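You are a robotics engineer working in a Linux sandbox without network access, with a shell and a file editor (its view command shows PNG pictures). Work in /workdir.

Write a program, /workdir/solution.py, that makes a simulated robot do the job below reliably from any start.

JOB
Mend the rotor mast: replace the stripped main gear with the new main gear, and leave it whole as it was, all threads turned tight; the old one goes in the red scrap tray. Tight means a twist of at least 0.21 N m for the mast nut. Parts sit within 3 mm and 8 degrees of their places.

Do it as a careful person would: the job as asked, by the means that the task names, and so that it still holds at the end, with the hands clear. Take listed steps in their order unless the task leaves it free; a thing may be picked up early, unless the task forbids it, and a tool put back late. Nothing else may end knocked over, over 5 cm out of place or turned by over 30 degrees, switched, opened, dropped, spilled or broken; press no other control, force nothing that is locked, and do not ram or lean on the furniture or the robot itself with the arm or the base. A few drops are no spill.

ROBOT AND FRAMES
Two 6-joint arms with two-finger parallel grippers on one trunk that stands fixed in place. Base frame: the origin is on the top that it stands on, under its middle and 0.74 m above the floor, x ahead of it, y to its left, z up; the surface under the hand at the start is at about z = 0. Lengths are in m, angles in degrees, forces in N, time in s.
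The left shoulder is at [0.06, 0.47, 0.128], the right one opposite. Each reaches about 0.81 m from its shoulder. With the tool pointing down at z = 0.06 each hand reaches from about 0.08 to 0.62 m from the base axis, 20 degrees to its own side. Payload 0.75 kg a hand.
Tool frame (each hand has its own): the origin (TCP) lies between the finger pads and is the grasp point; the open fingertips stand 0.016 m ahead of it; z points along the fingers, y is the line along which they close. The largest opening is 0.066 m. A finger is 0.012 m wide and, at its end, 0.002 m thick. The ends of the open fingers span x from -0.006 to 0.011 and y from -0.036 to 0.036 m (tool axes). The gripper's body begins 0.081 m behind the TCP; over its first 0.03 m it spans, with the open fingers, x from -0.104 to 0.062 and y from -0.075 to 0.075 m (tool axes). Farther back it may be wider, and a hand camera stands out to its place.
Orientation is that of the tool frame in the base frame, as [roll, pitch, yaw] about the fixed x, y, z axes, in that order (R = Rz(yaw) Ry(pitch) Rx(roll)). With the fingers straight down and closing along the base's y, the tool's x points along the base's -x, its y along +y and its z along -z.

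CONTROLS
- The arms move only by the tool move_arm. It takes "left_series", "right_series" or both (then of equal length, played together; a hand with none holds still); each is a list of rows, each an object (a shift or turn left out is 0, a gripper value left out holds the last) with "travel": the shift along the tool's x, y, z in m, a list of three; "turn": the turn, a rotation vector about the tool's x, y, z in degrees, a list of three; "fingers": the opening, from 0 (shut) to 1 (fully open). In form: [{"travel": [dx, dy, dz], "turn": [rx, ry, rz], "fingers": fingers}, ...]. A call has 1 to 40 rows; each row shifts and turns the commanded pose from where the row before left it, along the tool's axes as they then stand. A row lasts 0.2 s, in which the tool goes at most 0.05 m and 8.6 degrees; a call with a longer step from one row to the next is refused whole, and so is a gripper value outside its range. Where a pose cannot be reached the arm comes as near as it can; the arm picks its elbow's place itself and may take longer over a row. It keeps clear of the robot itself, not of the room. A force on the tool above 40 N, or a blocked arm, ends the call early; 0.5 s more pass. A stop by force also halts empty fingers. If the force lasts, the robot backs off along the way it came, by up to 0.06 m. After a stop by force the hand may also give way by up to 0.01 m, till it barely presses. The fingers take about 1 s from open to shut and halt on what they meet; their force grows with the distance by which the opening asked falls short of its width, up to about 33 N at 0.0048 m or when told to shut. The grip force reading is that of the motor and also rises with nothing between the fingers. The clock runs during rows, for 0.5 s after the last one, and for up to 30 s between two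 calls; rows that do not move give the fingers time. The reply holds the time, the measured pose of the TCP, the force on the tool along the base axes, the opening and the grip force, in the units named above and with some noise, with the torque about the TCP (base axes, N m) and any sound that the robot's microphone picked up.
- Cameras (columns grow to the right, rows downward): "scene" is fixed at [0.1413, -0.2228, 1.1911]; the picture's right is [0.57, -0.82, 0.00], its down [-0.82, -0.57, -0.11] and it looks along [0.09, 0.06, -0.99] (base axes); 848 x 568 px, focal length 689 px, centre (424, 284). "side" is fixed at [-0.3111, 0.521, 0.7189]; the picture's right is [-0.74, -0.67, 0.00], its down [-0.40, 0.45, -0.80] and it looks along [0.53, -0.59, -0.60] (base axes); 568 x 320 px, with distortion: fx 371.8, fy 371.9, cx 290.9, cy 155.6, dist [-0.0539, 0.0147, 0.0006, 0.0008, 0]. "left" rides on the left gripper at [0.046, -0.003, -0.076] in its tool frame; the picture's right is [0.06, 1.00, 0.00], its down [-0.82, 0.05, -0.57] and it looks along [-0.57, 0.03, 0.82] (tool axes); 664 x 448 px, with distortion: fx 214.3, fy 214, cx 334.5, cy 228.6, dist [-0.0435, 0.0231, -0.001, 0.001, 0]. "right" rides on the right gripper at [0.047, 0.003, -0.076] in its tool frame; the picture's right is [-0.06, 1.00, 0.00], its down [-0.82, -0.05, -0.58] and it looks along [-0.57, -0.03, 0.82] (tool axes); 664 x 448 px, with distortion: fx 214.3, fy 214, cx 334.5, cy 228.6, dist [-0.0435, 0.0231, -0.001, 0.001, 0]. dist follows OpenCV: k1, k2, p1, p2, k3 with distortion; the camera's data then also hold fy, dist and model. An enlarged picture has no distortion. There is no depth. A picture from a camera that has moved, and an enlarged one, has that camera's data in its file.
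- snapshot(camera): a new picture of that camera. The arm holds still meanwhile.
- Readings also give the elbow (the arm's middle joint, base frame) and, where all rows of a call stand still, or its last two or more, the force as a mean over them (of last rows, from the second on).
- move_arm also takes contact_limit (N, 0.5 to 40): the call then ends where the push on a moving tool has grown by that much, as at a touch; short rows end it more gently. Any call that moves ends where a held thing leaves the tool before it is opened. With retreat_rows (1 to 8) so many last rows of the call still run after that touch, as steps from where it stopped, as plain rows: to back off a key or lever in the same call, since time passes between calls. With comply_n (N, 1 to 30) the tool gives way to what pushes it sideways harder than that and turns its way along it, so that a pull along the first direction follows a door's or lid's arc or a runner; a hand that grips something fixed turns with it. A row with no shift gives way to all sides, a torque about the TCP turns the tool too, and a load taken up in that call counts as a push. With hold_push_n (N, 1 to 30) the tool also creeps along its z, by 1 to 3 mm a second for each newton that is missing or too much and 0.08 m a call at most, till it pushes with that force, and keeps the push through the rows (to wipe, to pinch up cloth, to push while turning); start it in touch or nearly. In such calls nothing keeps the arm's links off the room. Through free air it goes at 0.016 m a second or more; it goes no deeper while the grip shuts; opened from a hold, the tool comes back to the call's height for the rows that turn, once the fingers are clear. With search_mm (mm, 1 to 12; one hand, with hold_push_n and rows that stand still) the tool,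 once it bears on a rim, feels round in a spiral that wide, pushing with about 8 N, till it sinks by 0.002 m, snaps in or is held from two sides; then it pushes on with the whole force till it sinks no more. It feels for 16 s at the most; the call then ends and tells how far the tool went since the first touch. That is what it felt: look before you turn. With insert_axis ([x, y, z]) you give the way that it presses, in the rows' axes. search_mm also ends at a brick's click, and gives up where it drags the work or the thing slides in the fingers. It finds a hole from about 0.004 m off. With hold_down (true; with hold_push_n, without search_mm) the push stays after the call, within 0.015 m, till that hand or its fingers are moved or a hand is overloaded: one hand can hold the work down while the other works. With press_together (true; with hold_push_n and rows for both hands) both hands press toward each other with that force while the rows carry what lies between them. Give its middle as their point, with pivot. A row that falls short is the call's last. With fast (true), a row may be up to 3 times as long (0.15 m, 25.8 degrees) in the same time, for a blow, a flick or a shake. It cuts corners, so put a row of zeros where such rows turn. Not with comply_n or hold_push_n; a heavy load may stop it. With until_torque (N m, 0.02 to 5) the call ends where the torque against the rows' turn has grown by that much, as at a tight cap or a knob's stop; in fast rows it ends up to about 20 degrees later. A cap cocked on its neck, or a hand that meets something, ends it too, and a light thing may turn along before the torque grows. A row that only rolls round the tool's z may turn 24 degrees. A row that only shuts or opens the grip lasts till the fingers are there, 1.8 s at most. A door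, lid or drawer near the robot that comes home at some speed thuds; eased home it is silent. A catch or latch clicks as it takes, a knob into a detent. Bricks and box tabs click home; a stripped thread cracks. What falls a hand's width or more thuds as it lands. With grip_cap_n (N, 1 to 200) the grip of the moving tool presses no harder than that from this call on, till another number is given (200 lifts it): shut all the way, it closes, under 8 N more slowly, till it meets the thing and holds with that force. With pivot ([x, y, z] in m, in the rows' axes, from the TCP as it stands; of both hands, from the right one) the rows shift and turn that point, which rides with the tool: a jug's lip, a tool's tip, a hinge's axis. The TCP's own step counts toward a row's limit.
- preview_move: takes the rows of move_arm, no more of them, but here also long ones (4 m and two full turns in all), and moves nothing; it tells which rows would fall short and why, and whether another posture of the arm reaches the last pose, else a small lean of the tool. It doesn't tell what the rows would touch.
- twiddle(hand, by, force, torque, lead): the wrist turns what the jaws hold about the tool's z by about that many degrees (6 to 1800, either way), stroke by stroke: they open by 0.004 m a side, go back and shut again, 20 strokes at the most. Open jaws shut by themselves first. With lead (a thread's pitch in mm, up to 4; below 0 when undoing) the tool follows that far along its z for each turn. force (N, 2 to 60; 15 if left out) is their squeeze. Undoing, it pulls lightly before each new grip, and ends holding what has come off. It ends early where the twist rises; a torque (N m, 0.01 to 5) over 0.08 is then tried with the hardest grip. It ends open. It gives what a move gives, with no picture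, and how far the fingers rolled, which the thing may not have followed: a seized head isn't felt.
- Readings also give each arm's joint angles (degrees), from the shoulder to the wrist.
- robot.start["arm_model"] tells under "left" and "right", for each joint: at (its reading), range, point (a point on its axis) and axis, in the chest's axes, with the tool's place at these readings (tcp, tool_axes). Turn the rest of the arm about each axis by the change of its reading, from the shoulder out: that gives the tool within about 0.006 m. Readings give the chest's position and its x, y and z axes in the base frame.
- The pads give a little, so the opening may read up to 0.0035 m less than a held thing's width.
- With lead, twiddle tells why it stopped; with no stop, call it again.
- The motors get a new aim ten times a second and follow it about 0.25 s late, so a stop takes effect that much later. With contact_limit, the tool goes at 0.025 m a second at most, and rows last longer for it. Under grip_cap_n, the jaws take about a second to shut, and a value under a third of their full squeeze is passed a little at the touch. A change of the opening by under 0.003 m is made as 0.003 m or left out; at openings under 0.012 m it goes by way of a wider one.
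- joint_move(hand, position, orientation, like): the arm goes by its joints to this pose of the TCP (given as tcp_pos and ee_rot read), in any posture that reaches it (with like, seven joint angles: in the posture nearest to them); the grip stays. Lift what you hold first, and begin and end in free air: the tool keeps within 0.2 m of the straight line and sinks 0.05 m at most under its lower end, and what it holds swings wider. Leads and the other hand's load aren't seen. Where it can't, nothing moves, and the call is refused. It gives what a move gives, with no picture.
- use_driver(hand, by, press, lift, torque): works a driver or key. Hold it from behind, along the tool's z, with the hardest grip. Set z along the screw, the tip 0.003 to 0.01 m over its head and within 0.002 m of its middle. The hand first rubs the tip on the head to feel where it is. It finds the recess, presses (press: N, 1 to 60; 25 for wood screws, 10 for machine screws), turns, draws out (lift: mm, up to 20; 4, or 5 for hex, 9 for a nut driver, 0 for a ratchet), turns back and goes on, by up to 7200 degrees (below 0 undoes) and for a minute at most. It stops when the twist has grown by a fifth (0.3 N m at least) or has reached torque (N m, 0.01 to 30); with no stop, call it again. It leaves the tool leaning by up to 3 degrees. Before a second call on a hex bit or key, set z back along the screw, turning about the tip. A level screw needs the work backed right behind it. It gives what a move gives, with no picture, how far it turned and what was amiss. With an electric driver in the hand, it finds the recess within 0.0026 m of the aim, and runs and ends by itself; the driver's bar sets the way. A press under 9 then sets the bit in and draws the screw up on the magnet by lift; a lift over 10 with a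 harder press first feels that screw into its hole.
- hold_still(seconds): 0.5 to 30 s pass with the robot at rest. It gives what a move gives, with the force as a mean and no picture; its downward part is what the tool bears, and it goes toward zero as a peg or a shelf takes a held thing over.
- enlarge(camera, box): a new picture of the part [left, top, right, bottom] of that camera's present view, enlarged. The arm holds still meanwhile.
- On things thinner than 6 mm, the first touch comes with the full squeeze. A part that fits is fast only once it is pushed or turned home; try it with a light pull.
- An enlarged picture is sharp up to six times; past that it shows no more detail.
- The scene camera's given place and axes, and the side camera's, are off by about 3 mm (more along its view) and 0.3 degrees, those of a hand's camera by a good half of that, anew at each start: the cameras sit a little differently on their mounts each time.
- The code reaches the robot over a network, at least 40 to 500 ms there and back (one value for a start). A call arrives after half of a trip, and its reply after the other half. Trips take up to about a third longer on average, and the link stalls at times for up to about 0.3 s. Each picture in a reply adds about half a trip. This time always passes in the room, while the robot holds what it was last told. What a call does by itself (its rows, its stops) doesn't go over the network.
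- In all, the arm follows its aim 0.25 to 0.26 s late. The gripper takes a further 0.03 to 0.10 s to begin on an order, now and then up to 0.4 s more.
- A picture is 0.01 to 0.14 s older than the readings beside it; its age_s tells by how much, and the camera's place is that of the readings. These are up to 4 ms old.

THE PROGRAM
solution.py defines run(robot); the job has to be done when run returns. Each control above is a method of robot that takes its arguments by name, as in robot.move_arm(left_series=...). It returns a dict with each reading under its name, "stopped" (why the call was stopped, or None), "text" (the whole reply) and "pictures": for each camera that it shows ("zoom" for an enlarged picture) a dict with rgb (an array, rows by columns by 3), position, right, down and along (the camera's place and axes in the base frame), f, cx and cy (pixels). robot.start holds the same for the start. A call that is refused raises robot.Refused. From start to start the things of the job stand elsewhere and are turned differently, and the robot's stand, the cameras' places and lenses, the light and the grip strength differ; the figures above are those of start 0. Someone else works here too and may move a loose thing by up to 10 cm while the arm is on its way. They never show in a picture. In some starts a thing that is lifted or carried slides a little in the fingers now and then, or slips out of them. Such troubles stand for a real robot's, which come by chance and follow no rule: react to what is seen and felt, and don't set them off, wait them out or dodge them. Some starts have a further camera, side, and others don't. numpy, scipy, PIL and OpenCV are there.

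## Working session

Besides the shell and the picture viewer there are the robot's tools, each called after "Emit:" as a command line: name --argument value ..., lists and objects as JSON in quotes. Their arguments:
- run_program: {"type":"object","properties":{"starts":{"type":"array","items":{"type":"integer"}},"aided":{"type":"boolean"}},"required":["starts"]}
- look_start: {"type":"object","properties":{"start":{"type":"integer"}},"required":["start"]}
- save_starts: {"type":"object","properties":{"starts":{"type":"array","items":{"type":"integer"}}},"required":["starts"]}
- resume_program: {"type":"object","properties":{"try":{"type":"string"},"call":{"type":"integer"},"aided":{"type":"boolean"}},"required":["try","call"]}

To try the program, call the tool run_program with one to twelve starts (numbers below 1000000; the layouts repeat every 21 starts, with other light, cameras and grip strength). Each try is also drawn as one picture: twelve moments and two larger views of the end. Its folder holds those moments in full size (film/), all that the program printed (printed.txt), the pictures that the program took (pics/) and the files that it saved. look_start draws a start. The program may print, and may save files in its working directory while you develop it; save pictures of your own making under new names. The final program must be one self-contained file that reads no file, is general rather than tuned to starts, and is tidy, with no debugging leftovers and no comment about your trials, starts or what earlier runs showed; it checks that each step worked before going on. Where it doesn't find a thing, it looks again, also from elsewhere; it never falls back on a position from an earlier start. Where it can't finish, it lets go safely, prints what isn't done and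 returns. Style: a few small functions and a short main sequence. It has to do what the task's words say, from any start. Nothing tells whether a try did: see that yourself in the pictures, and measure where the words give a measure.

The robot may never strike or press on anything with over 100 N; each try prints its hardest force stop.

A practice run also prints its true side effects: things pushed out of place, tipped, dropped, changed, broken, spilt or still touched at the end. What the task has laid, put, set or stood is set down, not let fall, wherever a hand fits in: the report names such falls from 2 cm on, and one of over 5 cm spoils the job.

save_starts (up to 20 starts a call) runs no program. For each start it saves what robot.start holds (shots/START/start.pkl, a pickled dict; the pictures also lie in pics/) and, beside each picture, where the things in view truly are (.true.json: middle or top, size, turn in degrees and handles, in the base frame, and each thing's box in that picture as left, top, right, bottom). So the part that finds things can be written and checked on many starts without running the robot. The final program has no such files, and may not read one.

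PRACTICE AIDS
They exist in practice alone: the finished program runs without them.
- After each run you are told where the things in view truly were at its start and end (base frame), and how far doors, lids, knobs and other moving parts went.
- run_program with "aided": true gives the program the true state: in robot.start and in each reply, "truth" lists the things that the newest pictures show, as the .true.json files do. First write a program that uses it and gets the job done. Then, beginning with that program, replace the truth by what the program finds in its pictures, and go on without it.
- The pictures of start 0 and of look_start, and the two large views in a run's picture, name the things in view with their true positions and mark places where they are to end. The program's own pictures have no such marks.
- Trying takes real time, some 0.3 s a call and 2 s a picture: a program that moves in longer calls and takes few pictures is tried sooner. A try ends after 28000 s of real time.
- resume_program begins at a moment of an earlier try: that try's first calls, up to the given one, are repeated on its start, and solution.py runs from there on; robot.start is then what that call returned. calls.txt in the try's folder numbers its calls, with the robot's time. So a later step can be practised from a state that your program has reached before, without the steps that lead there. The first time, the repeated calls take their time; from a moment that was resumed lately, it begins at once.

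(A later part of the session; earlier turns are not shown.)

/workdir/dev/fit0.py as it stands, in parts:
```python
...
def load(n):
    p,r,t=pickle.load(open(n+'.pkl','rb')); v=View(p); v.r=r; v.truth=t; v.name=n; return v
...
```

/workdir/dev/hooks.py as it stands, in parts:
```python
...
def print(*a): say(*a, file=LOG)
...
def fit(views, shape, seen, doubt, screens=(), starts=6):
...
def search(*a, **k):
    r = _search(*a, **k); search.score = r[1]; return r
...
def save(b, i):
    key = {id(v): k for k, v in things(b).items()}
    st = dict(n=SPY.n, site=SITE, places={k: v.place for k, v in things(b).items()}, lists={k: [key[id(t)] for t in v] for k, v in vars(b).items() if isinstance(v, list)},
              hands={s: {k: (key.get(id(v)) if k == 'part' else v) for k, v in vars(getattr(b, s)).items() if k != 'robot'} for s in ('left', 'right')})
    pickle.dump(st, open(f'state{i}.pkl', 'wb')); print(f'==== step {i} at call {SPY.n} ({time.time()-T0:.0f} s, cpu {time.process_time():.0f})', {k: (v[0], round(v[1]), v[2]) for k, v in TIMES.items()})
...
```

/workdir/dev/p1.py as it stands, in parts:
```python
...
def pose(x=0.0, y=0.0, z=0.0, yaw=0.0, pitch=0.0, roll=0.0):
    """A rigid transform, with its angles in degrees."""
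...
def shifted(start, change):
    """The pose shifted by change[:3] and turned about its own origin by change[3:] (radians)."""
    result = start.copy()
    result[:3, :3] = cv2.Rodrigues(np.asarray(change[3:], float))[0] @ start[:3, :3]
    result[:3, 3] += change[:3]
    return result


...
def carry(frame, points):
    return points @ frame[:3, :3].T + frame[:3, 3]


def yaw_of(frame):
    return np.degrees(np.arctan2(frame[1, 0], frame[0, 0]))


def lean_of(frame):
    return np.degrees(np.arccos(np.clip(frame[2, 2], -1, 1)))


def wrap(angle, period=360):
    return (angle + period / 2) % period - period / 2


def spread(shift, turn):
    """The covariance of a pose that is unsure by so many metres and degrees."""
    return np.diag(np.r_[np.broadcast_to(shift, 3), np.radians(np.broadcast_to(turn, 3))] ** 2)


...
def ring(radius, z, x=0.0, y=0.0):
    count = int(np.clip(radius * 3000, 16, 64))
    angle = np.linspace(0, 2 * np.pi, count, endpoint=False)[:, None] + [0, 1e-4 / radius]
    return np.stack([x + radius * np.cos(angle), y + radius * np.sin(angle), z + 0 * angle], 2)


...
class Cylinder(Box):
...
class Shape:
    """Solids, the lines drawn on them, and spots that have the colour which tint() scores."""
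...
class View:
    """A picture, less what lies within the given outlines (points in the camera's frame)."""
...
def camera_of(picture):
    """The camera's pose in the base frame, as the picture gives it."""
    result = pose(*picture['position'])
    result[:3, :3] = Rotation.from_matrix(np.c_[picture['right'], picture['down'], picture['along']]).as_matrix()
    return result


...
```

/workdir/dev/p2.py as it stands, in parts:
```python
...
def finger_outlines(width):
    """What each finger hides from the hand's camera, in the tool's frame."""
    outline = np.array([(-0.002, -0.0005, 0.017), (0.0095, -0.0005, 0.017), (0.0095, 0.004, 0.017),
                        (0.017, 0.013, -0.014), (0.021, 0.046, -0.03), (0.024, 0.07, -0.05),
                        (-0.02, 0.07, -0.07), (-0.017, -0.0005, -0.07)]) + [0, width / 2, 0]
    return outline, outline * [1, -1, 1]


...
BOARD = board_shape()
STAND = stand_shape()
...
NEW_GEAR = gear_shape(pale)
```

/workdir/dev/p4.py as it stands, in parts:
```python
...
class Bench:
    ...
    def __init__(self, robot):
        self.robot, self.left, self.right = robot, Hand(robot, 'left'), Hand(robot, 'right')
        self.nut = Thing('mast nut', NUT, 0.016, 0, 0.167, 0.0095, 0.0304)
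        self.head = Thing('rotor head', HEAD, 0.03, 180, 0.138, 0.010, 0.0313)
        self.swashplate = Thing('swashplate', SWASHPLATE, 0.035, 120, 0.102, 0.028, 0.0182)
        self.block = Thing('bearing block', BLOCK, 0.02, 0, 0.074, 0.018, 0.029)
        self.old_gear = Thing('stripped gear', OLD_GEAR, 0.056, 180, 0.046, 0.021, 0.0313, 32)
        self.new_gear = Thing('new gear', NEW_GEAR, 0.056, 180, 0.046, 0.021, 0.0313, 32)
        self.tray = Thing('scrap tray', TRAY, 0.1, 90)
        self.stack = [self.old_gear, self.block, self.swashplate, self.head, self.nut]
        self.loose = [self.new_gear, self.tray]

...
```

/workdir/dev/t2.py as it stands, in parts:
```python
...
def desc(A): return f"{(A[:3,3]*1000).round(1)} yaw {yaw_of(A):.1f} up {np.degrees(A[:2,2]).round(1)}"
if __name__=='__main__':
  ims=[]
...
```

```bash
cd /workdir; for s in 0 9 15; do echo "--- $s"; tail -32 runs/021_start$s/log.txt | grep -v '^  \|^Trace' | cut -c1-190; done
```

```text
--- 0
==== take off the block
[157]   move  x1 to [  0.   3. 225.] err [-0.1 -0.3  0.7] [ 0.1 -0.1 -0. ]
[158]   move  x1 to [  0.   3. 182.] err [ 0.  -0.2 -0.4] [-0.2 -0.  -0. ]
[159] look True s0.68 shift [-0.3 -0.6  0.6] [-0.1 -0.   0. ] at [ -0.   2. 182.]
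[159] gauge bearing block True s0.86 [ 0.   0.3 73.5] y-0.0 l0.0 |est-true [ 0.   0.3 -0.5] ty0.0 tt0
[160]   move  x1 to [  0.   3. 131.] err [ 0.  -0.4 -0.1] [-0.  -0.1  0.1]
[161] look True s0.69 shift [-0.2  0.   0. ] [-0.  0. -0.] at [ -0.   3. 131.]
[161] gauge bearing block True s0.82 [-0.   0.2 73.9] y-0.0 l0.0 |est-true [-0.   0.2 -0.1] ty0.0 tt0
[162]   move  x1 to [ -0.   3. 110.] err [-0.1 -0.5  0.1] [-0.1 -0.1 -0. ]
[163]   move  x1 to [ -0.   3. 102.] err [ 0.6  0.6 -0. ] [-0.  -0.1  0.1]
[165] !! stopped in row 5 (right hand): the held thing left the tool; the commanded pose is now the measured one stopped in row 5 (right hand): the held thing left the tool; the commanded po
[168] !! stopped in row 4 (right hand): the held thing left the tool; the commanded pose is now the measured one stopped in row 4 (right hand): the held thing left the tool; the commanded po
[170] hold TROUBLE bearing block s0.36 w0.0 d [-0.1  1.  -0.2] [ 0.5  0.7 -0. ] part [  0.5   1.8 184.5] y0.0 l0.5 |est-true [  0.5   2.9 110.5] ty-7.0 tt0
<run_path>.Trouble: the bearing block is not between the fingers
--- 9
==== step 8 at call 298 (677 s, cpu 52) {'move_arm': (225, 518, 1253), 'snapshot': (47, 69, 0), 'enlarge': (26, 34, 0)}
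==== refit the block
[300]   move  x1 to [ -37. -125.  225.] err [0.4 0.7 1.4] [ 0.3 -0.2  0.1]
[301]   move  x1 to [ -37. -125.  118.] err [-0.1 -0.1  1.1] [-0.  -0.1 -0.1]
[302] look True s0.78 shift [1.5 0.7 1.4] [ 0.1 -0.3 -0.2] at [ -36. -124.  120.]
[302] spot bearing block True c0.94 s0.87 [ -38.8 -125.7   10. ] y-90.0 l0.0 |est-true [ 0.2 -0.7  0. ] ty266.0 tt0
[303]   move  x1 to [ -36. -126.   68.] err [ 0.8 -0.2  0.7] [ 0.  -0.  -0.1]
[304] look True s0.77 shift [-0.4 -0.3 -0.2] [-0.1  0.  -0. ] at [ -35. -126.   68.]
[304] spot bearing block True c0.94 s0.80 [ -38.9 -125.7   10.1] y-90.0 l0.0 |est-true [ 0.1 -0.7  0.1] ty266.0 tt0
[305]   move  x1 to [ -36. -126.   46.] err [ 0.1 -0.1  0.4] [-0.1  0.  -0. ]
[307]   move  x2 to [ -36. -126.   38.] err [-0.1  0.  -0.4] [0.  0.1 0. ]
[310] !! stopped in row 4 (right hand): the held thing left the tool; the commanded pose is now the measured one stopped in row 4 (right hand): the held thing left the tool; the commanded po
[312] hold TROUBLE bearing block s0.20 w0.0 d [-0.3 -0.2  0. ] [ 0.2  0.3 -0. ] part [ -38.9 -125.1   63.3] y-90.1 l0.0 |est-true [ 0.1 -1.1 53.3] ty256.0 tt0
<run_path>.Trouble: the bearing block is not between the fingers
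--- 15
[242] hold  new gear s0.74 w0.0302 d [-0.2  0.1  0.2] [-0.2 -0.  -3.9] part [ 70.1 201.9  58.1] y4.0 l0.3 |est-true [ 0.1 -0.2  0.1] ty183.0 tt0
[243]   move  x1 to [ 69. 197.  50.] err [-1.5 -1.2 -0.3] [-0.1 -0.   0.2]
[244] lower x1 -0.2 part [ 70.2 199.6   9.8] y0.1 l0.3 F[-3.6, 2.1, 13.2]
[253]   move  x1 to [  0.   0. 220.] err [-0.2 -0.2  1.5] [ 0.  -0.1 -0.2]
[254] look True s0.82 shift [0.1 1.1 0.6] [-0.1  0.2 -0. ] at [ -0.   1. 222.]
[255]   move  x1 to [  0.   0. 140.] err [0.9 1.7 1. ] [ 0.  -0.1 -0. ]
[256] look True s0.78 shift [-0.1  0.7 -0.1] [ 0.   0.1 -0. ] at [  1.   2. 141.]
[261]   move  x1 to [ 69. 203. 225.] err [-0.3  1.4  0.1] [-0.1 -0.  -0.2]
[262]   move  x1 to [ 69. 203. 121.] err [-0.7 -0.4 -1. ] [0.2 0.1 0.1]
[263] look True s0.94 shift [0.5 0.1 0.5] [-0.  -0.   0.1] at [ 69. 202. 121.]
[263] spot new gear True c0.33 s0.68 [ 70.1 200.   10.6] y-2.8 l0.3 |est-true [0.1 0.1 0.6] ty179.0 tt0
[264]   move  x1 to [ 69. 203.  72.] err [-1.6  1.5  1.3] [-0.1  0.1  0.2]
[265] look True s0.89 shift [ 0.   0.4 -0.5] [0.1 0.  0. ] at [ 68. 205.  72.]
[265] spot new gear True c0.51 s0.72 [ 70.3 200.1  10.2] y0.3 l0.2 |est-true [0.3 0.1 0.2] ty179.0 tt0
[266]   move  x1 to [ 69. 203.  49.] err [ 0.1 -0.7  0.2] [ 0.   0.  -0.2]
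[267]   move  x1 to [ 69. 203.  41.] err [ 0.6 -0.6 -1.1] [0.  0.  0.1]
[272] hold  new gear s0.57 w0.0313 d [-1.4 -0.  -1.1] [ 0.5 -1.   0.3] part [ 70.8 197.7  58.3] y-0.5 l0.9 |est-true [ 0.8 -0.1  0.3] ty178.0 tt0
[277]   move  x1 to [ -1.   3. 229.] err [-1.8 -0.1 -2.6] [ 0.4  0.1 -0.3]
[278] look True s0.69 shift [-0.4 -0.1  0.1] [-0.  0. -0.] at [ -3.   2. 227.]
[279] hold  new gear s0.58 w0.0313 d [ 0.1  0.  -0. ] [0.1 0.1 0.3] part [ -2.3   0.1 197.4] y-0.6 l0.5 |est-true [0.7 1.  0.4] ty178.0 tt1
[281]   move  x2 to [ -1.   3. 211.] err [-0.6  0.3  1.1] [ 0.3 -0.1  0.2]
[283] lower x2 115.7 part [  2.4  -4.7 161.8] y0.1 l2.4 F[-0.6, 2.1, 18.9]
<run_path>.Trouble: the new gear does not go down the mast
```

```bash
cd /workdir; tail -5 runs/021_start15/calls.txt | cut -c1-300; ls runs/021_start15/film; grep -h 'lower' runs/021_start{1,4,7,9,15}/log.txt | cut -c1-120; grep -h 'roll (5\|roll (330, 12) F' runs/021_start{4,7}/log.txt | cut -c1-60
```

```text
279 424.5 s enlarge
280 426.5 s move_arm
281 427.9 s move_arm
282 429.3 s move_arm
283 430.9 s move_arm
00_0s.png
01_26s.png
02_51s.png
03_75s.png
04_99s.png
05_125s.png
06_147s.png
07_182s.png
08_231s.png
09_288s.png
10_358s.png
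11_431s.png
[94] lower x1 -1.3 part [ 133.6 -200.2    8.7] y0.0 l0.1 F[-4.0, -1.8, 17.3]
[120] lower x1 -1.1 part [130.6 -69.1   8.9] y-0.1 l0.2 F[-0.8, -0.1, 16.4]
[147] lower x1 -0.7 part [  40.3 -124.8    9.3] y-89.8 l0.3 F[-2.1, -1.7, 16.3]
[176] lower x1 0.3 part [ -39.8 -124.3   10.3] y-89.7 l0.4 F[-5.4, -4.5, 20.1]
[212] lower x1 -0.6 part [  19.  -247.    13.5] y-10.0 l1.2 F[-3.1, -1.6, 16.6]
[248] lower x1 0.2 part [ 70.1 199.3  10.2] y0.3 l0.3 F[-1.6, 1.1, 18.1]
[295] lower x7 1.0 part [ 0.6 -0.7 47. ] y0.1 l0.2 F[-1.6, 5.1, 12.5]
[330] lower x6 0.3 part [ 0.2  0.2 74.3] y-0.0 l0.3 F[-2.0, -2.1, 19.1]
[364] lower x5 1.0 part [  0.    0.7 103. ] y-0.1 l0.5 F[0.1, 0.1, 16.8]
[395] lower x3 0.4 part [  0.1   0.4 138.4] y-0.0 l0.3 F[0.9, 1.4, 13.8]
[428] lower x1 0.9 part [ -0.4   0.7 174.9] y137.5 l0.8 F[1.2, 4.5, 11.6]
[89] lower x1 -1.4 part [ 134.  -200.1    8.6] y0.2 l0.1 F[-8.6, -4.1, 16.0]
[116] lower x1 -0.8 part [128.2 -70.7   9.2] y-0.1 l0.1 F[-3.1, -2.1, 10.1]
[146] lower x1 -0.5 part [  39.  -124.5    9.4] y-89.8 l0.4 F[-4.4, -3.6, 14.6]
[176] lower x1 -0.6 part [ -40.4 -124.8    9.4] y-90.1 l0.2 F[-3.9, -0.9, 15.7]
[212] lower x1 0.6 part [  16.9 -246.9   14.6] y-10.2 l1.5 F[-4.3, -2.3, 17.0]
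[246] lower x1 -0.1 part [ 69.5 200.6   9.9] y-0.0 l0.1 F[-1.9, 1.7, 17.5]
[295] lower x7 0.7 part [ 0.4 -0.7 46.7] y0.1 l0.4 F[-1.8, 4.3, 6.9]
[332] lower x6 -0.1 part [ 0.2  0.4 73.9] y0.1 l0.4 F[-1.0, -0.3, 16.0]
[367] lower x5 0.1 part [  0.4   0.5 102.1] y0.1 l0.6 F[0.5, 0.5, 12.2]
[404] lower x3 -1.0 part [  0.3  -0.1 137. ] y0.1 l0.4 F[1.4, 3.5, 12.8]
[438] lower x1 0.4 part [ -0.4   0.3 174.4] y139.5 l0.7 F[0.7, 2.6, 14.5]
[90] lower x1 -1.2 part [ 135.  -197.2    8.9] y-0.0 l0.3 F[-2.2, 0.0, 16.0]
[117] lower x1 -1.9 part [128.3 -70.7   8.1] y-0.1 l0.1 F[-2.5, -2.2, 15.5]
[144] lower x1 -1.1 part [  41.  -123.9    8.9] y-89.9 l0.3 F[-1.0, -0.9, 16.2]
[173] lower x1 -1.3 part [ -40.4 -125.5    8.7] y-89.9 l0.3 F[-3.0, -5.3, 16.7]
[208] lower x1 0.2 part [  16.2 -248.1   14.3] y-10.4 l1.2 F[-3.7, -3.6, 14.9]
[240] lower x1 -0.2 part [ 70.5 200.    9.8] y0.1 l0.1 F[-1.0, 3.1, 17.9]
[285] lower x7 0.2 part [ 0.6 -0.7 46.2] y-0.1 l0.4 F[-0.3, 3.4, 11.7]
[322] lower x6 -0.1 part [-0.1  0.1 73.9] y0.0 l0.3 F[-1.0, 1.3, 17.1]
[356] lower x5 -0.1 part [  0.4   0.4 101.9] y-0.1 l0.6 F[0.1, 1.3, 14.1]
[387] lower x3 -1.0 part [  0.3   0.8 137. ] y-0.0 l0.6 F[1.1, 2.5, 15.0]
[419] lower x1 0.4 part [ -0.3   0.5 174.4] y133.1 l0.9 F[1.5, 6.4, 10.0]
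[91] lower x1 -1.6 part [ 134.7 -199.3    8.4] y0.2 l0.1 F[-3.9, -2.5, 16.4]
[117] lower x1 -1.4 part [130.7 -69.1   8.6] y-0.0 l0.3 F[0.0, -0.5, 15.5]
[147] lower x1 0.1 part [  40.1 -124.6   10.1] y-89.8 l0.3 F[-2.9, -0.9, 21.1]
[177] lower x1 -0.3 part [ -39.1 -124.8    9.7] y-89.8 l0.3 F[-0.8, -5.6, 17.7]
[211] lower x1 0.5 part [  16.7 -246.4   14.5] y-10.1 l1.3 F[-3.0, -2.4, 15.1]
[244] lower x1 -0.3 part [ 70.1 200.2   9.7] y0.1 l0.2 F[-0.6, 2.8, 16.9]
[290] lower x7 1.1 part [ 0.1 -0.8 47.2] y0.1 l0.3 F[-2.6, 6.9, 9.7]
[90] lower x1 -0.5 part [ 135.5 -200.2    9.5] y0.1 l0.4 F[-2.0, -2.9, 16.0]
[116] lower x1 -0.3 part [129.5 -71.    9.7] y-0.1 l0.0 F[-2.5, -2.9, 13.6]
[144] lower x1 -0.2 part [  40.  -125.3    9.8] y-90.2 l0.3 F[-2.4, -2.5, 14.2]
[175] lower x1 -0.4 part [ -39.7 -124.1    9.6] y-89.9 l0.7 F[-1.3, -3.7, 17.1]
[209] lower x1 0.4 part [  16.9 -246.9   14.5] y-10.3 l1.4 F[-1.5, -3.1, 15.4]
[244] lower x1 -0.2 part [ 70.2 199.6   9.8] y0.1 l0.3 F[-3.6, 2.1, 13.2]
[283] lower x2 115.7 part [  2.4  -4.7 161.8] y0.1 l2.4 F[-0.6, 2.1, 18.9]
[485] roll (330, 12) False q6 -66.9 tw 0.09 at [ -0.5   1.1 
[486] roll (5,) True q6 -63.8 tw -0.2 at [ -0.5   1.2 186.8]
[487] roll (5,) True q6 -58.6 tw -0.23 at [ -0.5   1.2 186.8
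[488] roll (5,) True q6 -53.9 tw -0.26 at [ -0.4   1.2 186.8
[489] roll (5,) True q6 -49.4 tw -0.35 at [ -0.4   1.2 186.8
[490] roll (5,) True q6 -44.7 tw -0.41 at [ -0.3   1.1 186.8
[491] roll (5,) True q6 -39.9 tw -0.46 at [ -0.2   0.9 186.8
[492] roll (5,) True q6 -35.3 tw -0.52 at [ -0.2   1.  186.8
[493] roll (5,) True q6 -30.0 tw -0.49 at [ -0.3   0.3 186.9
[494] roll (5,) True q6 -24.6 tw -0.41 at [ -0.2   0.8 186.8
[495] roll (5,) True q6 -19.3 tw -0.32 at [ -0.2   0.8 186.9
[496] roll (5,) True q6 -13.9 tw -0.25 at [  0.1   1.4 186.8
[497] roll (5,) True q6 -8.7 tw -0.19 at [  0.2   1.5 186.8]
[498] roll (5,) True q6 -4.7 tw -0.47 at [  0.3   1.4 186.7]
[499] roll (5,) True q6 -0.4 tw -0.64 at [ -0.    0.5 186.7]
[500] roll (5,) True q6 4.7 tw -0.56 at [ -0.5  -0.1 186.6] 
[501] roll (5,) True q6 10.0 tw -0.54 at [ -1.2  -0.5 186.6]
[468] roll (330, 12) False q6 -78.2 tw 0.12 at [ -0.1   0.4 
[469] roll (5,) True q6 -74.6 tw -0.14 at [ -0.1   0.3 186.5
[470] roll (5,) True q6 -69.9 tw -0.18 at [ -0.1   0.3 186.4
[471] roll (5,) True q6 -64.9 tw -0.23 at [ -0.2   0.3 186.4
[472] roll (5,) True q6 -60.3 tw -0.24 at [ -0.3   0.3 186.4
[473] roll (5,) True q6 -55.3 tw -0.29 at [ -0.4   0.4 186.4
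[474] roll (5,) True q6 -49.7 tw -0.18 at [ -0.5   0.3 186.4
[475] roll (5,) True q6 -44.7 tw -0.18 at [ -0.6   0.6 186.5
[476] roll (5,) True q6 -40.4 tw -0.35 at [ -0.5   0.6 186.4
[477] roll (5,) True q6 -35.6 tw -0.44 at [ -0.6   0.5 186.4
[478] roll (5,) True q6 -31.1 tw -0.5 at [ -0.5   0.3 186.4]
[479] roll (5,) True q6 -26.5 tw -0.59 at [ -0.6  -0.  186.4
[480] roll (5,) True q6 -20.5 tw -0.42 at [ -0.6   0.6 186.4
[481] roll (5,) True q6 -15.5 tw -0.32 at [ -0.7   0.3 186.6
[482] roll (5,) True q6 -10.0 tw -0.23 at [ -0.7   0.3 186.6
[483] roll (5,) True q6 -4.7 tw -0.16 at [ -0.8   0.2 186.6]
[484] roll (5,) True q6 -0.5 tw -0.4 at [ -0.5   0.6 186.6] 
```

View /workdir/runs/021_start15/film.png

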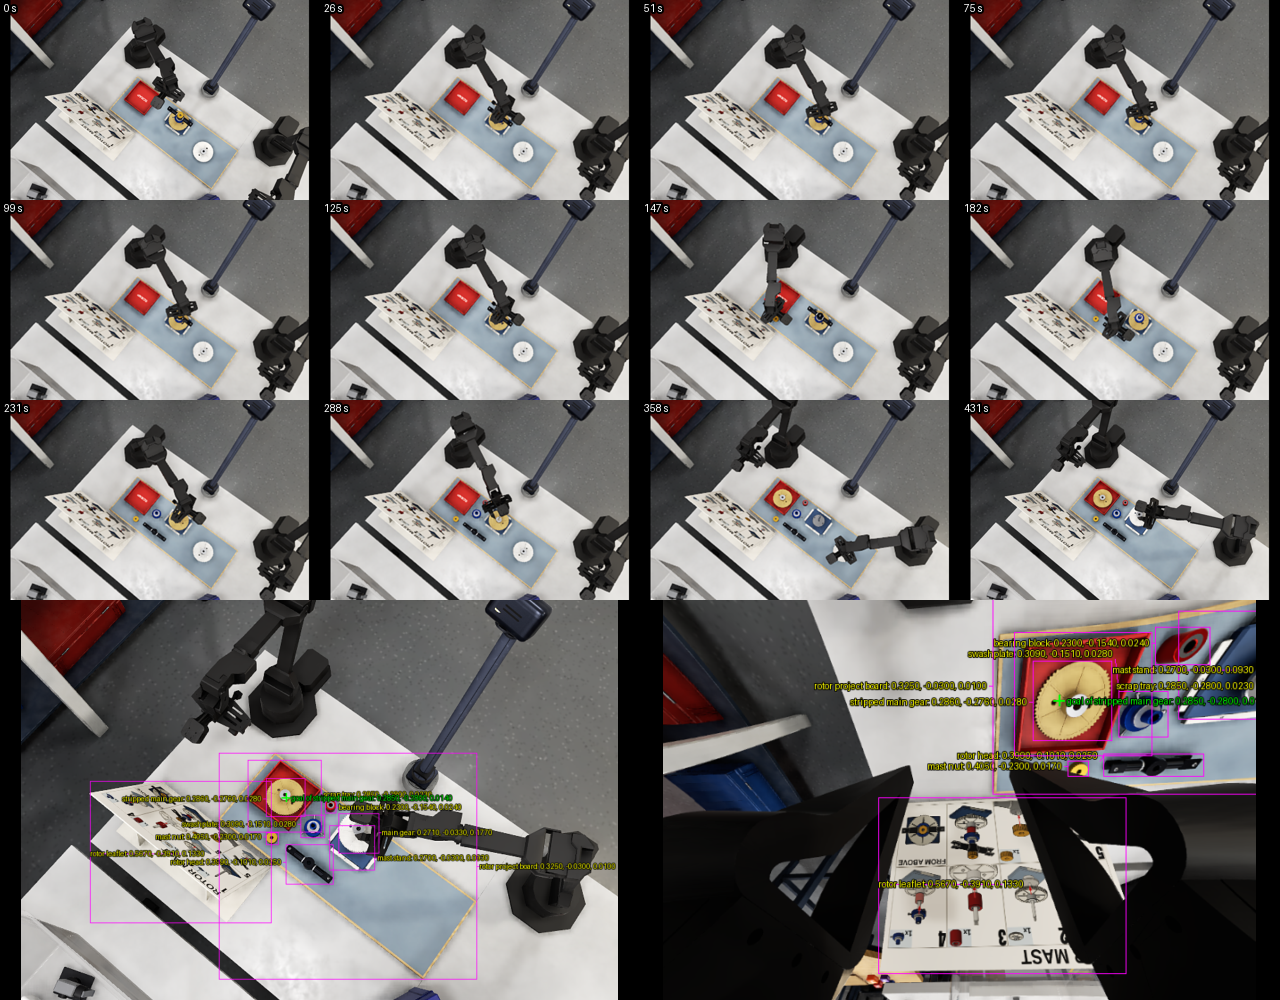

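```bash
cd /workdir; for s in 0 1 4 7 9 15; do echo "--- $s"; grep -h 'spot new gear\|spot scrap' runs/021_start$s/log.txt | cut -c1-130 | head -6; done; echo; grep ' hold ' runs/021_start*/log.txt | awk '{print}' | python3 -c "
import sys,re
for l in sys.stdin:
    m=re.search(r' d \[(.*?)\] \[(.*?)\]',l); a=[abs(float(x)) for x in m.group(1).split()]; b=[abs(float(x)) for x in m.group(2).split()]
    if max(a)>2 or max(b)>2.5: print(l[9:170].rstrip())
"
```

```text
--- 0
[9] spot new gear True c0.55 s0.55 [  1.8 338.6  10. ] y-32.0 l1.5 |est-true [-0.5  0.5 -0. ] ty-31.0 tt0
[9] spot scrap tray True c0.91 s0.95 [  15.2 -249.8   10.8] y0.1 l2.3 |est-true [-0.3  0.4  0.3] ty0.0 tt0
--- 1
[9] spot new gear True c0.63 s0.60 [ 14.5 298.5  10.6] y37.7 l1.8 |est-true [ 0.2 -1.8  0.6] ty218.0 tt0
[9] spot scrap tray True c0.90 s0.96 [  11.5 -249.4    9.7] y-0.0 l5.2 |est-true [-2.4  0.7 -0.9] ty0.0 tt0
[187] spot scrap tray True c0.74 s0.98 [  15.2 -250.    10.1] y0.1 l0.4 |est-true [ 0.3  0.  -0.4] ty0.0 tt0
[227] spot new gear True c0.48 s0.39 [ 13.7 300.   13.3] y34.3 l1.5 |est-true [-0.5 -0.2  3.3] ty218.0 tt0
[230] spot new gear True c0.48 s0.44 [ 14.  299.8  12.2] y34.5 l1.4 |est-true [-0.2 -0.5  2.2] ty218.0 tt0
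[232] spot new gear True c0.38 s0.53 [ 14.  300.   11.2] y41.3 l1.0 |est-true [-0.  -0.3  1.2] ty218.0 tt0
--- 4
[9] spot new gear True c0.59 s0.58 [-21.7 232.5  10.6] y-73.3 l1.7 |est-true [-0.1  1.6  0.6] ty-72.0 tt0
[9] spot scrap tray True c0.87 s0.97 [  12.1 -247.8    9.7] y-0.8 l3.5 |est-true [-2.3  2.7 -0.8] ty0.0 tt0
[187] spot scrap tray True c0.71 s0.93 [  12.  -249.9    9. ] y-0.1 l0.8 |est-true [-2.9 -0.1 -1.5] ty0.0 tt0
[227] spot new gear True c0.44 s0.47 [-22.4 230.9  12.4] y-73.7 l1.8 |est-true [-0.8 -0.3  2.4] ty-72.0 tt0
[231] spot new gear True c0.39 s0.56 [-21.9 231.2  11.3] y-76.4 l0.6 |est-true [0.2 0.3 1.3] ty-72.0 tt0
[233] spot new gear True c0.37 s0.70 [-21.9 231.3  10.6] y-70.9 l0.2 |est-true [0.1 0.3 0.6] ty-72.0 tt0
--- 7
[9] spot new gear True c0.53 s0.51 [-83.5 252.3  10.5] y-3.9 l1.6 |est-true [-1.3 -0.1  1.5] ty179.0 tt9
[9] spot scrap tray True c0.89 s0.95 [  12.  -248.4    9.8] y-1.0 l4.0 |est-true [-2.5  2.3 -0.7] ty0.0 tt0
[184] spot scrap tray True c0.65 s0.89 [  12.6 -249.8    9.7] y-0.3 l1.9 |est-true [-2.2 -0.1 -0.8] ty0.0 tt0
[223] spot new gear True c0.35 s0.44 [-80.  252.4  12.1] y-4.7 l6.5 |est-true [0.4 0.5 3. ] ty179.0 tt9
[226] spot new gear True c0.35 s0.50 [-79.8 252.3  11.4] y4.2 l7.6 |est-true [0.3 0.3 2.3] ty179.0 tt9
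[228] spot new gear True c0.37 s0.61 [-79.6 252.2   9.6] y0.5 l9.3 |est-true [0.2 0.1 0.5] ty179.0 tt9
--- 9
[9] spot new gear True c0.53 s0.53 [-16.8 273.4  10.2] y-56.4 l1.6 |est-true [-0.1  2.2  0.2] ty-56.0 tt0
[9] spot scrap tray True c0.90 s0.95 [  12.2 -248.7    9.7] y-0.1 l3.1 |est-true [-2.2  1.3 -0.8] ty0.0 tt0
[188] spot scrap tray True c0.71 s0.93 [  12.3 -249.9    9.1] y-0.1 l0.9 |est-true [-2.6 -0.1 -1.4] ty0.0 tt0
[226] spot new gear True c0.45 s0.47 [-16.8 271.5  11.9] y-52.6 l2.4 |est-true [0.4 1.1 1.9] ty-56.0 tt0
[230] spot new gear True c0.38 s0.50 [-16.7 271.1  11.8] y-54.5 l0.9 |est-true [0.5 0.2 1.8] ty-56.0 tt0
[232] spot new gear True c0.45 s0.67 [-17.  271.4  10.7] y-57.3 l0.2 |est-true [0.1 0.4 0.7] ty-56.0 tt0
--- 15
[9] spot new gear True c0.51 s0.56 [ 52.  207.9  10.4] y77.7 l2.6 |est-true [ 0.7 -0.6  0.4] ty258.0 tt0
[9] spot scrap tray True c0.89 s0.96 [  17.8 -248.3    9.4] y0.1 l2.4 |est-true [ 3.   2.2 -1.1] ty0.0 tt0
[186] spot scrap tray True c0.72 s0.91 [  13.5 -250.    11. ] y0.1 l1.3 |est-true [-1.6  0.3  0.5] ty0.0 tt0
[224] spot new gear True c0.48 s0.52 [ 50.6 207.5  11.9] y78.2 l2.0 |est-true [-0.8 -0.6  1.9] ty258.0 tt0
[228] spot new gear True c0.45 s0.64 [ 51.1 207.7  10.7] y78.6 l1.6 |est-true [-0.2 -0.6  0.7] ty258.0 tt0
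[230] spot new gear True c0.43 s0.73 [ 50.9 207.5  10.6] y79.5 l0.3 |est-true [-0.  -0.6  0.6] ty258.0 tt0

start15/log.txt:[110] hold  rotor head s0.71 w0.0313 d [-0.1 -0.2  2.1] [ 0.3 -0.3  0.1] part [ -0.3   0.4 202.7] y0.2 l0.1 |est-true [-0.4  1.4 -0.8] ty0.0 tt0
start15/log.txt:[242] hold  new gear s0.74 w0.0302 d [-0.2  0.1  0.2] [-0.2 -0.  -3.9] part [ 70.1 201.9  58.1] y4.0 l0.3 |est-true [ 0.1 -0.2  0.1] ty183.0 tt0
start4/log.txt:[240] hold  new gear s0.72 w0.031 d [0.2 0.2 2.7] [-0.2  0.1 -0.2] part [-20.3 230.3  52.9] y-70.9 l0.4 |est-true [-0.3  0.2 -0.1] ty-72.0 tt0
start9/log.txt:[239] hold  new gear s0.71 w0.0311 d [-0.1  0.3  0.4] [-0.4  0.2 -2.6] part [-17.5 271.9  58.6] y-54.8 l0.4 |est-true [-0.4  0.9 -0.4] ty-56.0 tt0
```

```bash
cd /workdir; ls runs/021_start1 | grep f023; ls runs/021_start1/pics | sed -n '48,60p'; python - <<'E'
from PIL import Image
import glob
fs=sorted(glob.glob('runs/021_start1/pics/*left*.png')); print(fs[:12])
E
```

```text
f0230_64.jpg
f0230_65.jpg
f0232_66.jpg
f0232_67.jpg
079_right.png
080_zoom.json
080_zoom.png
088_right.json
088_right.png
089_zoom.json
089_zoom.png
101_right.json
101_right.png
102_zoom.json
102_zoom.png
105_right.json
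105_right.png
['runs/021_start1/pics/000_left.png', 'runs/021_start1/pics/003_left.png', 'runs/021_start1/pics/265_left.png', 'runs/021_start1/pics/269_left.png', 'runs/021_start1/pics/272_left.png', 'runs/021_start1/pics/274_left.png', 'runs/021_start1/pics/284_left.png', 'runs/021_start1/pics/288_left.png', 'runs/021_start1/pics/302_left.png', 'runs/021_start1/pics/304_left.png', 'runs/021_start1/pics/312_left.png', 'runs/021_start1/pics/314_left.png']
```

```bash
cd /workdir; python - <<'E'
from PIL import Image
ims=[Image.open(f'runs/021_start1/pics/{n}_left.png').convert('RGB') for n in (269,272,274)]+[Image.open('runs/021_start1/f0232_67.jpg')]
W=Image.new('RGB',(1328,896))
for i,im in enumerate(ims):
    W.paste(im.crop((166,40,498,264)).resize((664,448),Image.LANCZOS),(664*(i%2),448*(i//2)))
W.save('dev/a.png')
E
```

```text
(no output)
```

View /workdir/dev/a.png

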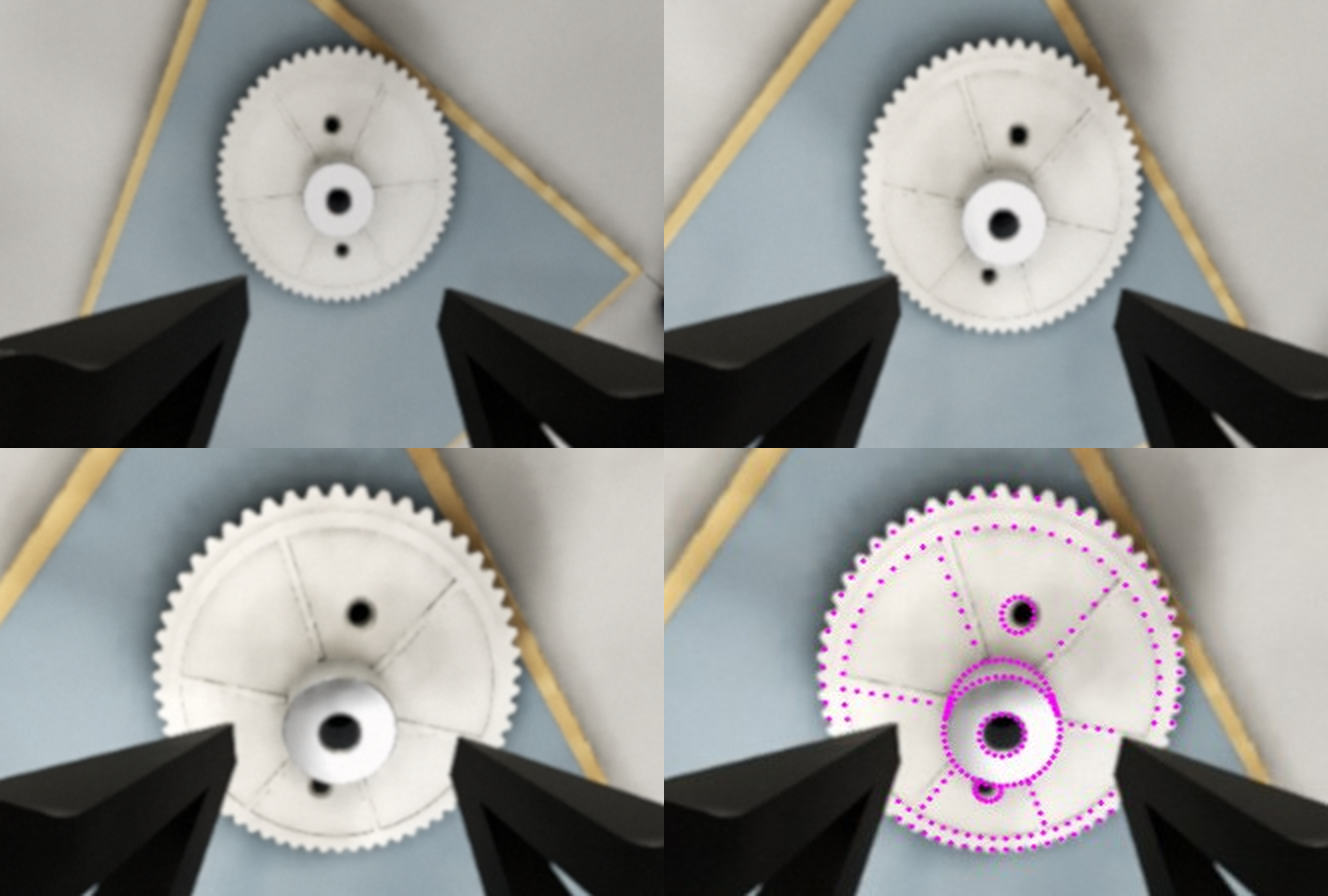

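```bash
cd /workdir/dev; cat vis.py; cat > g1.py <<'E'
from vis import *
import json,glob,re
from PIL import Image
def loadp(f):
    d=json.load(open(f.replace('.png','.json'))); d['rgb']=np.array(Image.open(f).convert('RGB')); return d
if __name__=='__main__':
  out=[]
  for s,yaw in((1,38),(4,-72),(9,-56),(15,78),(7,-1)):
    R=f'../runs/021_start{s}'; st=pickle.load(open(R+'/state7.pkl','rb')); h=st['hands']['left']; g=st['places']['new_gear']
    fs=sorted(glob.glob(R+'/pics/*_left.png'))[3:6]
    for f in fs:
        p=loadp(f); v=View(p,[carry(inv(h['eye']),o) for o in finger_outlines(.051)])
        cam=inv(h['board'])@camera_of(p)
        ch,_,sup=fit([v],BOARD+STAND,lambda c:inv(shifted(cam,c)),spread(.006,2.5),starts=40)
        cam=shifted(cam,ch); out.append((s,p,h['eye'],cam,g,yaw)); print(s,f[-12:],round(sup,2),cam[:3,3].round(3))
  pickle.dump(out,open('g1.pkl','wb'))
E
python g1.py
```

```text
import pickle, json, time
from PIL import Image
import numpy as np
np.set_printoptions(precision=4,suppress=True,linewidth=200)
exec(open('/workdir/dev/p1.py').read()+open('/workdir/dev/p2.py').read())
def overlay(view,items,im=None,sc=1,screens=()):
    if im is None: im=cv2.resize(view.lens['rgb'],None,fx=sc,fy=sc,interpolation=cv2.INTER_CUBIC)
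    for k,(shape,frame) in enumerate(items):
        E=shape.edges(inv(frame)[:3,3]); X=carry(frame,E[:,0]); X=X[view.shows(X,screens)]
        for u in view.project(X): cv2.circle(im,tuple(int(x) for x in np.round(((u+.5)*sc-.5)*16)),14,[(255,0,255),(0,255,0),(0,255,255),(255,128,0)][k%4],-1,cv2.LINE_AA,4)
    return im
def mont(ims,n,out='/workdir/dev/b.png'):
    w=max(i.shape[1] for i in ims);h=max(i.shape[0] for i in ims)
    W=Image.new('RGB',(w*n,h*((len(ims)+n-1)//n)))
    for k,i in enumerate(ims): W.paste(Image.fromarray(np.ascontiguousarray(i)),(w*(k%n),h*(k//n)))
    W.save(out)
1 269_left.png 0.88 [-0.017  0.329  0.228]
1 272_left.png 0.93 [-0.02   0.326  0.195]
1 274_left.png 0.82 [-0.019  0.332  0.147]
4 264_left.png 0.91 [-0.053  0.271  0.238]
4 268_left.png 0.83 [-0.025  0.276  0.2  ]
4 271_left.png 0.83 [-0.024  0.278  0.15 ]
9 263_left.png 0.9 [-0.044  0.307  0.234]
9 267_left.png 0.82 [-0.022  0.318  0.195]
9 270_left.png 0.82 [-0.021  0.316  0.147]
15 261_left.png 0.97 [0.023 0.24  0.234]
15 265_left.png 0.75 [0.005 0.219 0.197]
15 267_left.png 0.92 [-0.     0.216  0.151]
7 259_left.png 0.8 [-0.105  0.287  0.239]
7 263_left.png 0.78 [-0.115  0.292  0.196]
7 265_left.png 0.66 [-0.111  0.294  0.142]
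```

```bash
cd /workdir/dev; cat > g2.py <<'E'
from vis import *
D=pickle.load(open('g1.pkl','rb'))
def shape(rim=.0542,hole=.0036,ringr=None,bottom=True,bore=.0062):
    holes=[ring(hole,.010,y=y) for y in(-.028,.028)]
    disc=Cylinder(rim,0,.010)
    return Shape([disc,Cylinder(.016,.010,.028)],holes+[ring(bore,.028)]+([ring(ringr,.0105)] if ringr else []),pale,ring(.04,.010)[::4,0])
for name,sh in [('old',NEW_GEAR),('h36',shape()),('h36 rim55',shape(rim=.055)),('h36 rim535',shape(rim=.0535)),('h33',shape(hole=.0033)),('h39',shape(hole=.0039)),('ring',shape(ringr=.048)),('bore58',shape(bore=.0058))]:
    rows=[]
    for s,p,eye,cam,g,yaw in D:
        v=View(p,[carry(inv(eye),o) for o in finger_outlines(.051)])
        rough,score=search(v,cam,sh,pose(g[0,3],g[1,3],.01,yaw_of(g)),.02,.001,np.arange(-90,90,4))
        ch,_,sup=fit([v],sh,lambda c:inv(cam)@shifted(rough,c),spread([.002,.002,.002],[4,4,4]))
        P=shifted(rough,ch); rows.append([score,sup,P[2,3]*1000-10,wrap(yaw_of(P)-yaw,180),lean_of(P)])
    r=np.array(rows); print(name,'score',r[:,0].mean().round(2),r[:,0].min().round(2),'sup',r[:,1].reshape(5,3).mean(0).round(2),'z',r[:12,2].reshape(4,3).mean(0).round(1),'yaw',r[:,3].round(1),'lean',r[:12,4].mean().round(1),r[12:,4].round(1))
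E
python g2.py
```

```text
old score 0.41 0.35 sup [0.48 0.53 0.64] z [0.3 0.5 0.9] yaw [-3.2 -3.1 -1.6 -1.7 -1.5 -1.9  3.4  1.5  1.4  0.2  1.9  0.8  2.7  5.   0.1] lean 1.3 [6.8 8.3 9.1]
h36 score 0.56 0.45 sup [0.66 0.66 0.63] z [0.4 0.4 1.2] yaw [ 0.3  0.4  0.1  0.4 -0.2  0.7  1.2  0.4  0.3 -1.3  0.4 -0.6 -0.5 14.2  4.8] lean 1.2 [6.6 7.6 2.4]
h36 rim55 score 0.55 0.46 sup [0.66 0.67 0.64] z [-1.2 -0.8 -0.4] yaw [-0.8  1.  -0.2  0.2 -0.   0.8  1.   0.5  0.6  0.1 -0.3 -0.6 -1.2  4.   1.3] lean 1.4 [7.8 6.4 8.4]
h36 rim535 score 0.56 0.42 sup [0.61 0.65 0.6 ] z [1.4 2.  1.3] yaw [-0.   0.6 -0.4  0.1 -0.3  0.3  1.   0.5  1.4 -1.4  0.1 -0.4 -0.2 -0.4  4.6] lean 2.3 [5.6 7.7 2.9]
h33 score 0.56 0.44 sup [0.68 0.66 0.65] z [-0.1  0.3  1.2] yaw [-0.1 -0.1  0.5 -0.4  0.6  1.   0.3  1.3  1.2 -0.3  0.4 -0.5 -0.2 12.2 -0.1] lean 1.3 [6.4 6.8 7.7]
h39 score 0.57 0.45 sup [0.63 0.65 0.62] z [0.3 0.5 1.3] yaw [ 0.3  1.3  0.1  0.1 -0.3 -0.4 -1.3 -0.1 -0.2  0.6  0.2  0.2 -1.5 14.5  4.4] lean 1.2 [6.8 7.6 4.5]
ring score 0.46 0.39 sup [0.53 0.59 0.7 ] z [0.4 0.2 1. ] yaw [ 0.3  0.9  0.3  0.7 -0.2  0.7  1.   0.4  0.5 -1.3  0.6 -0.8 -3.3 14.2  1.3] lean 1.2 [6.8 7.9 9.2]
bore58 score 0.56 0.45 sup [0.67 0.68 0.65] z [0.  0.4 1.2] yaw [ 0.4  0.9 -0.3  0.1 -0.2  0.5  1.1  0.2  0.2 -1.3  0.3 -0.7 -0.6 -0.3  4.8] lean 1.2 [6.9 8.1 2.5]
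```

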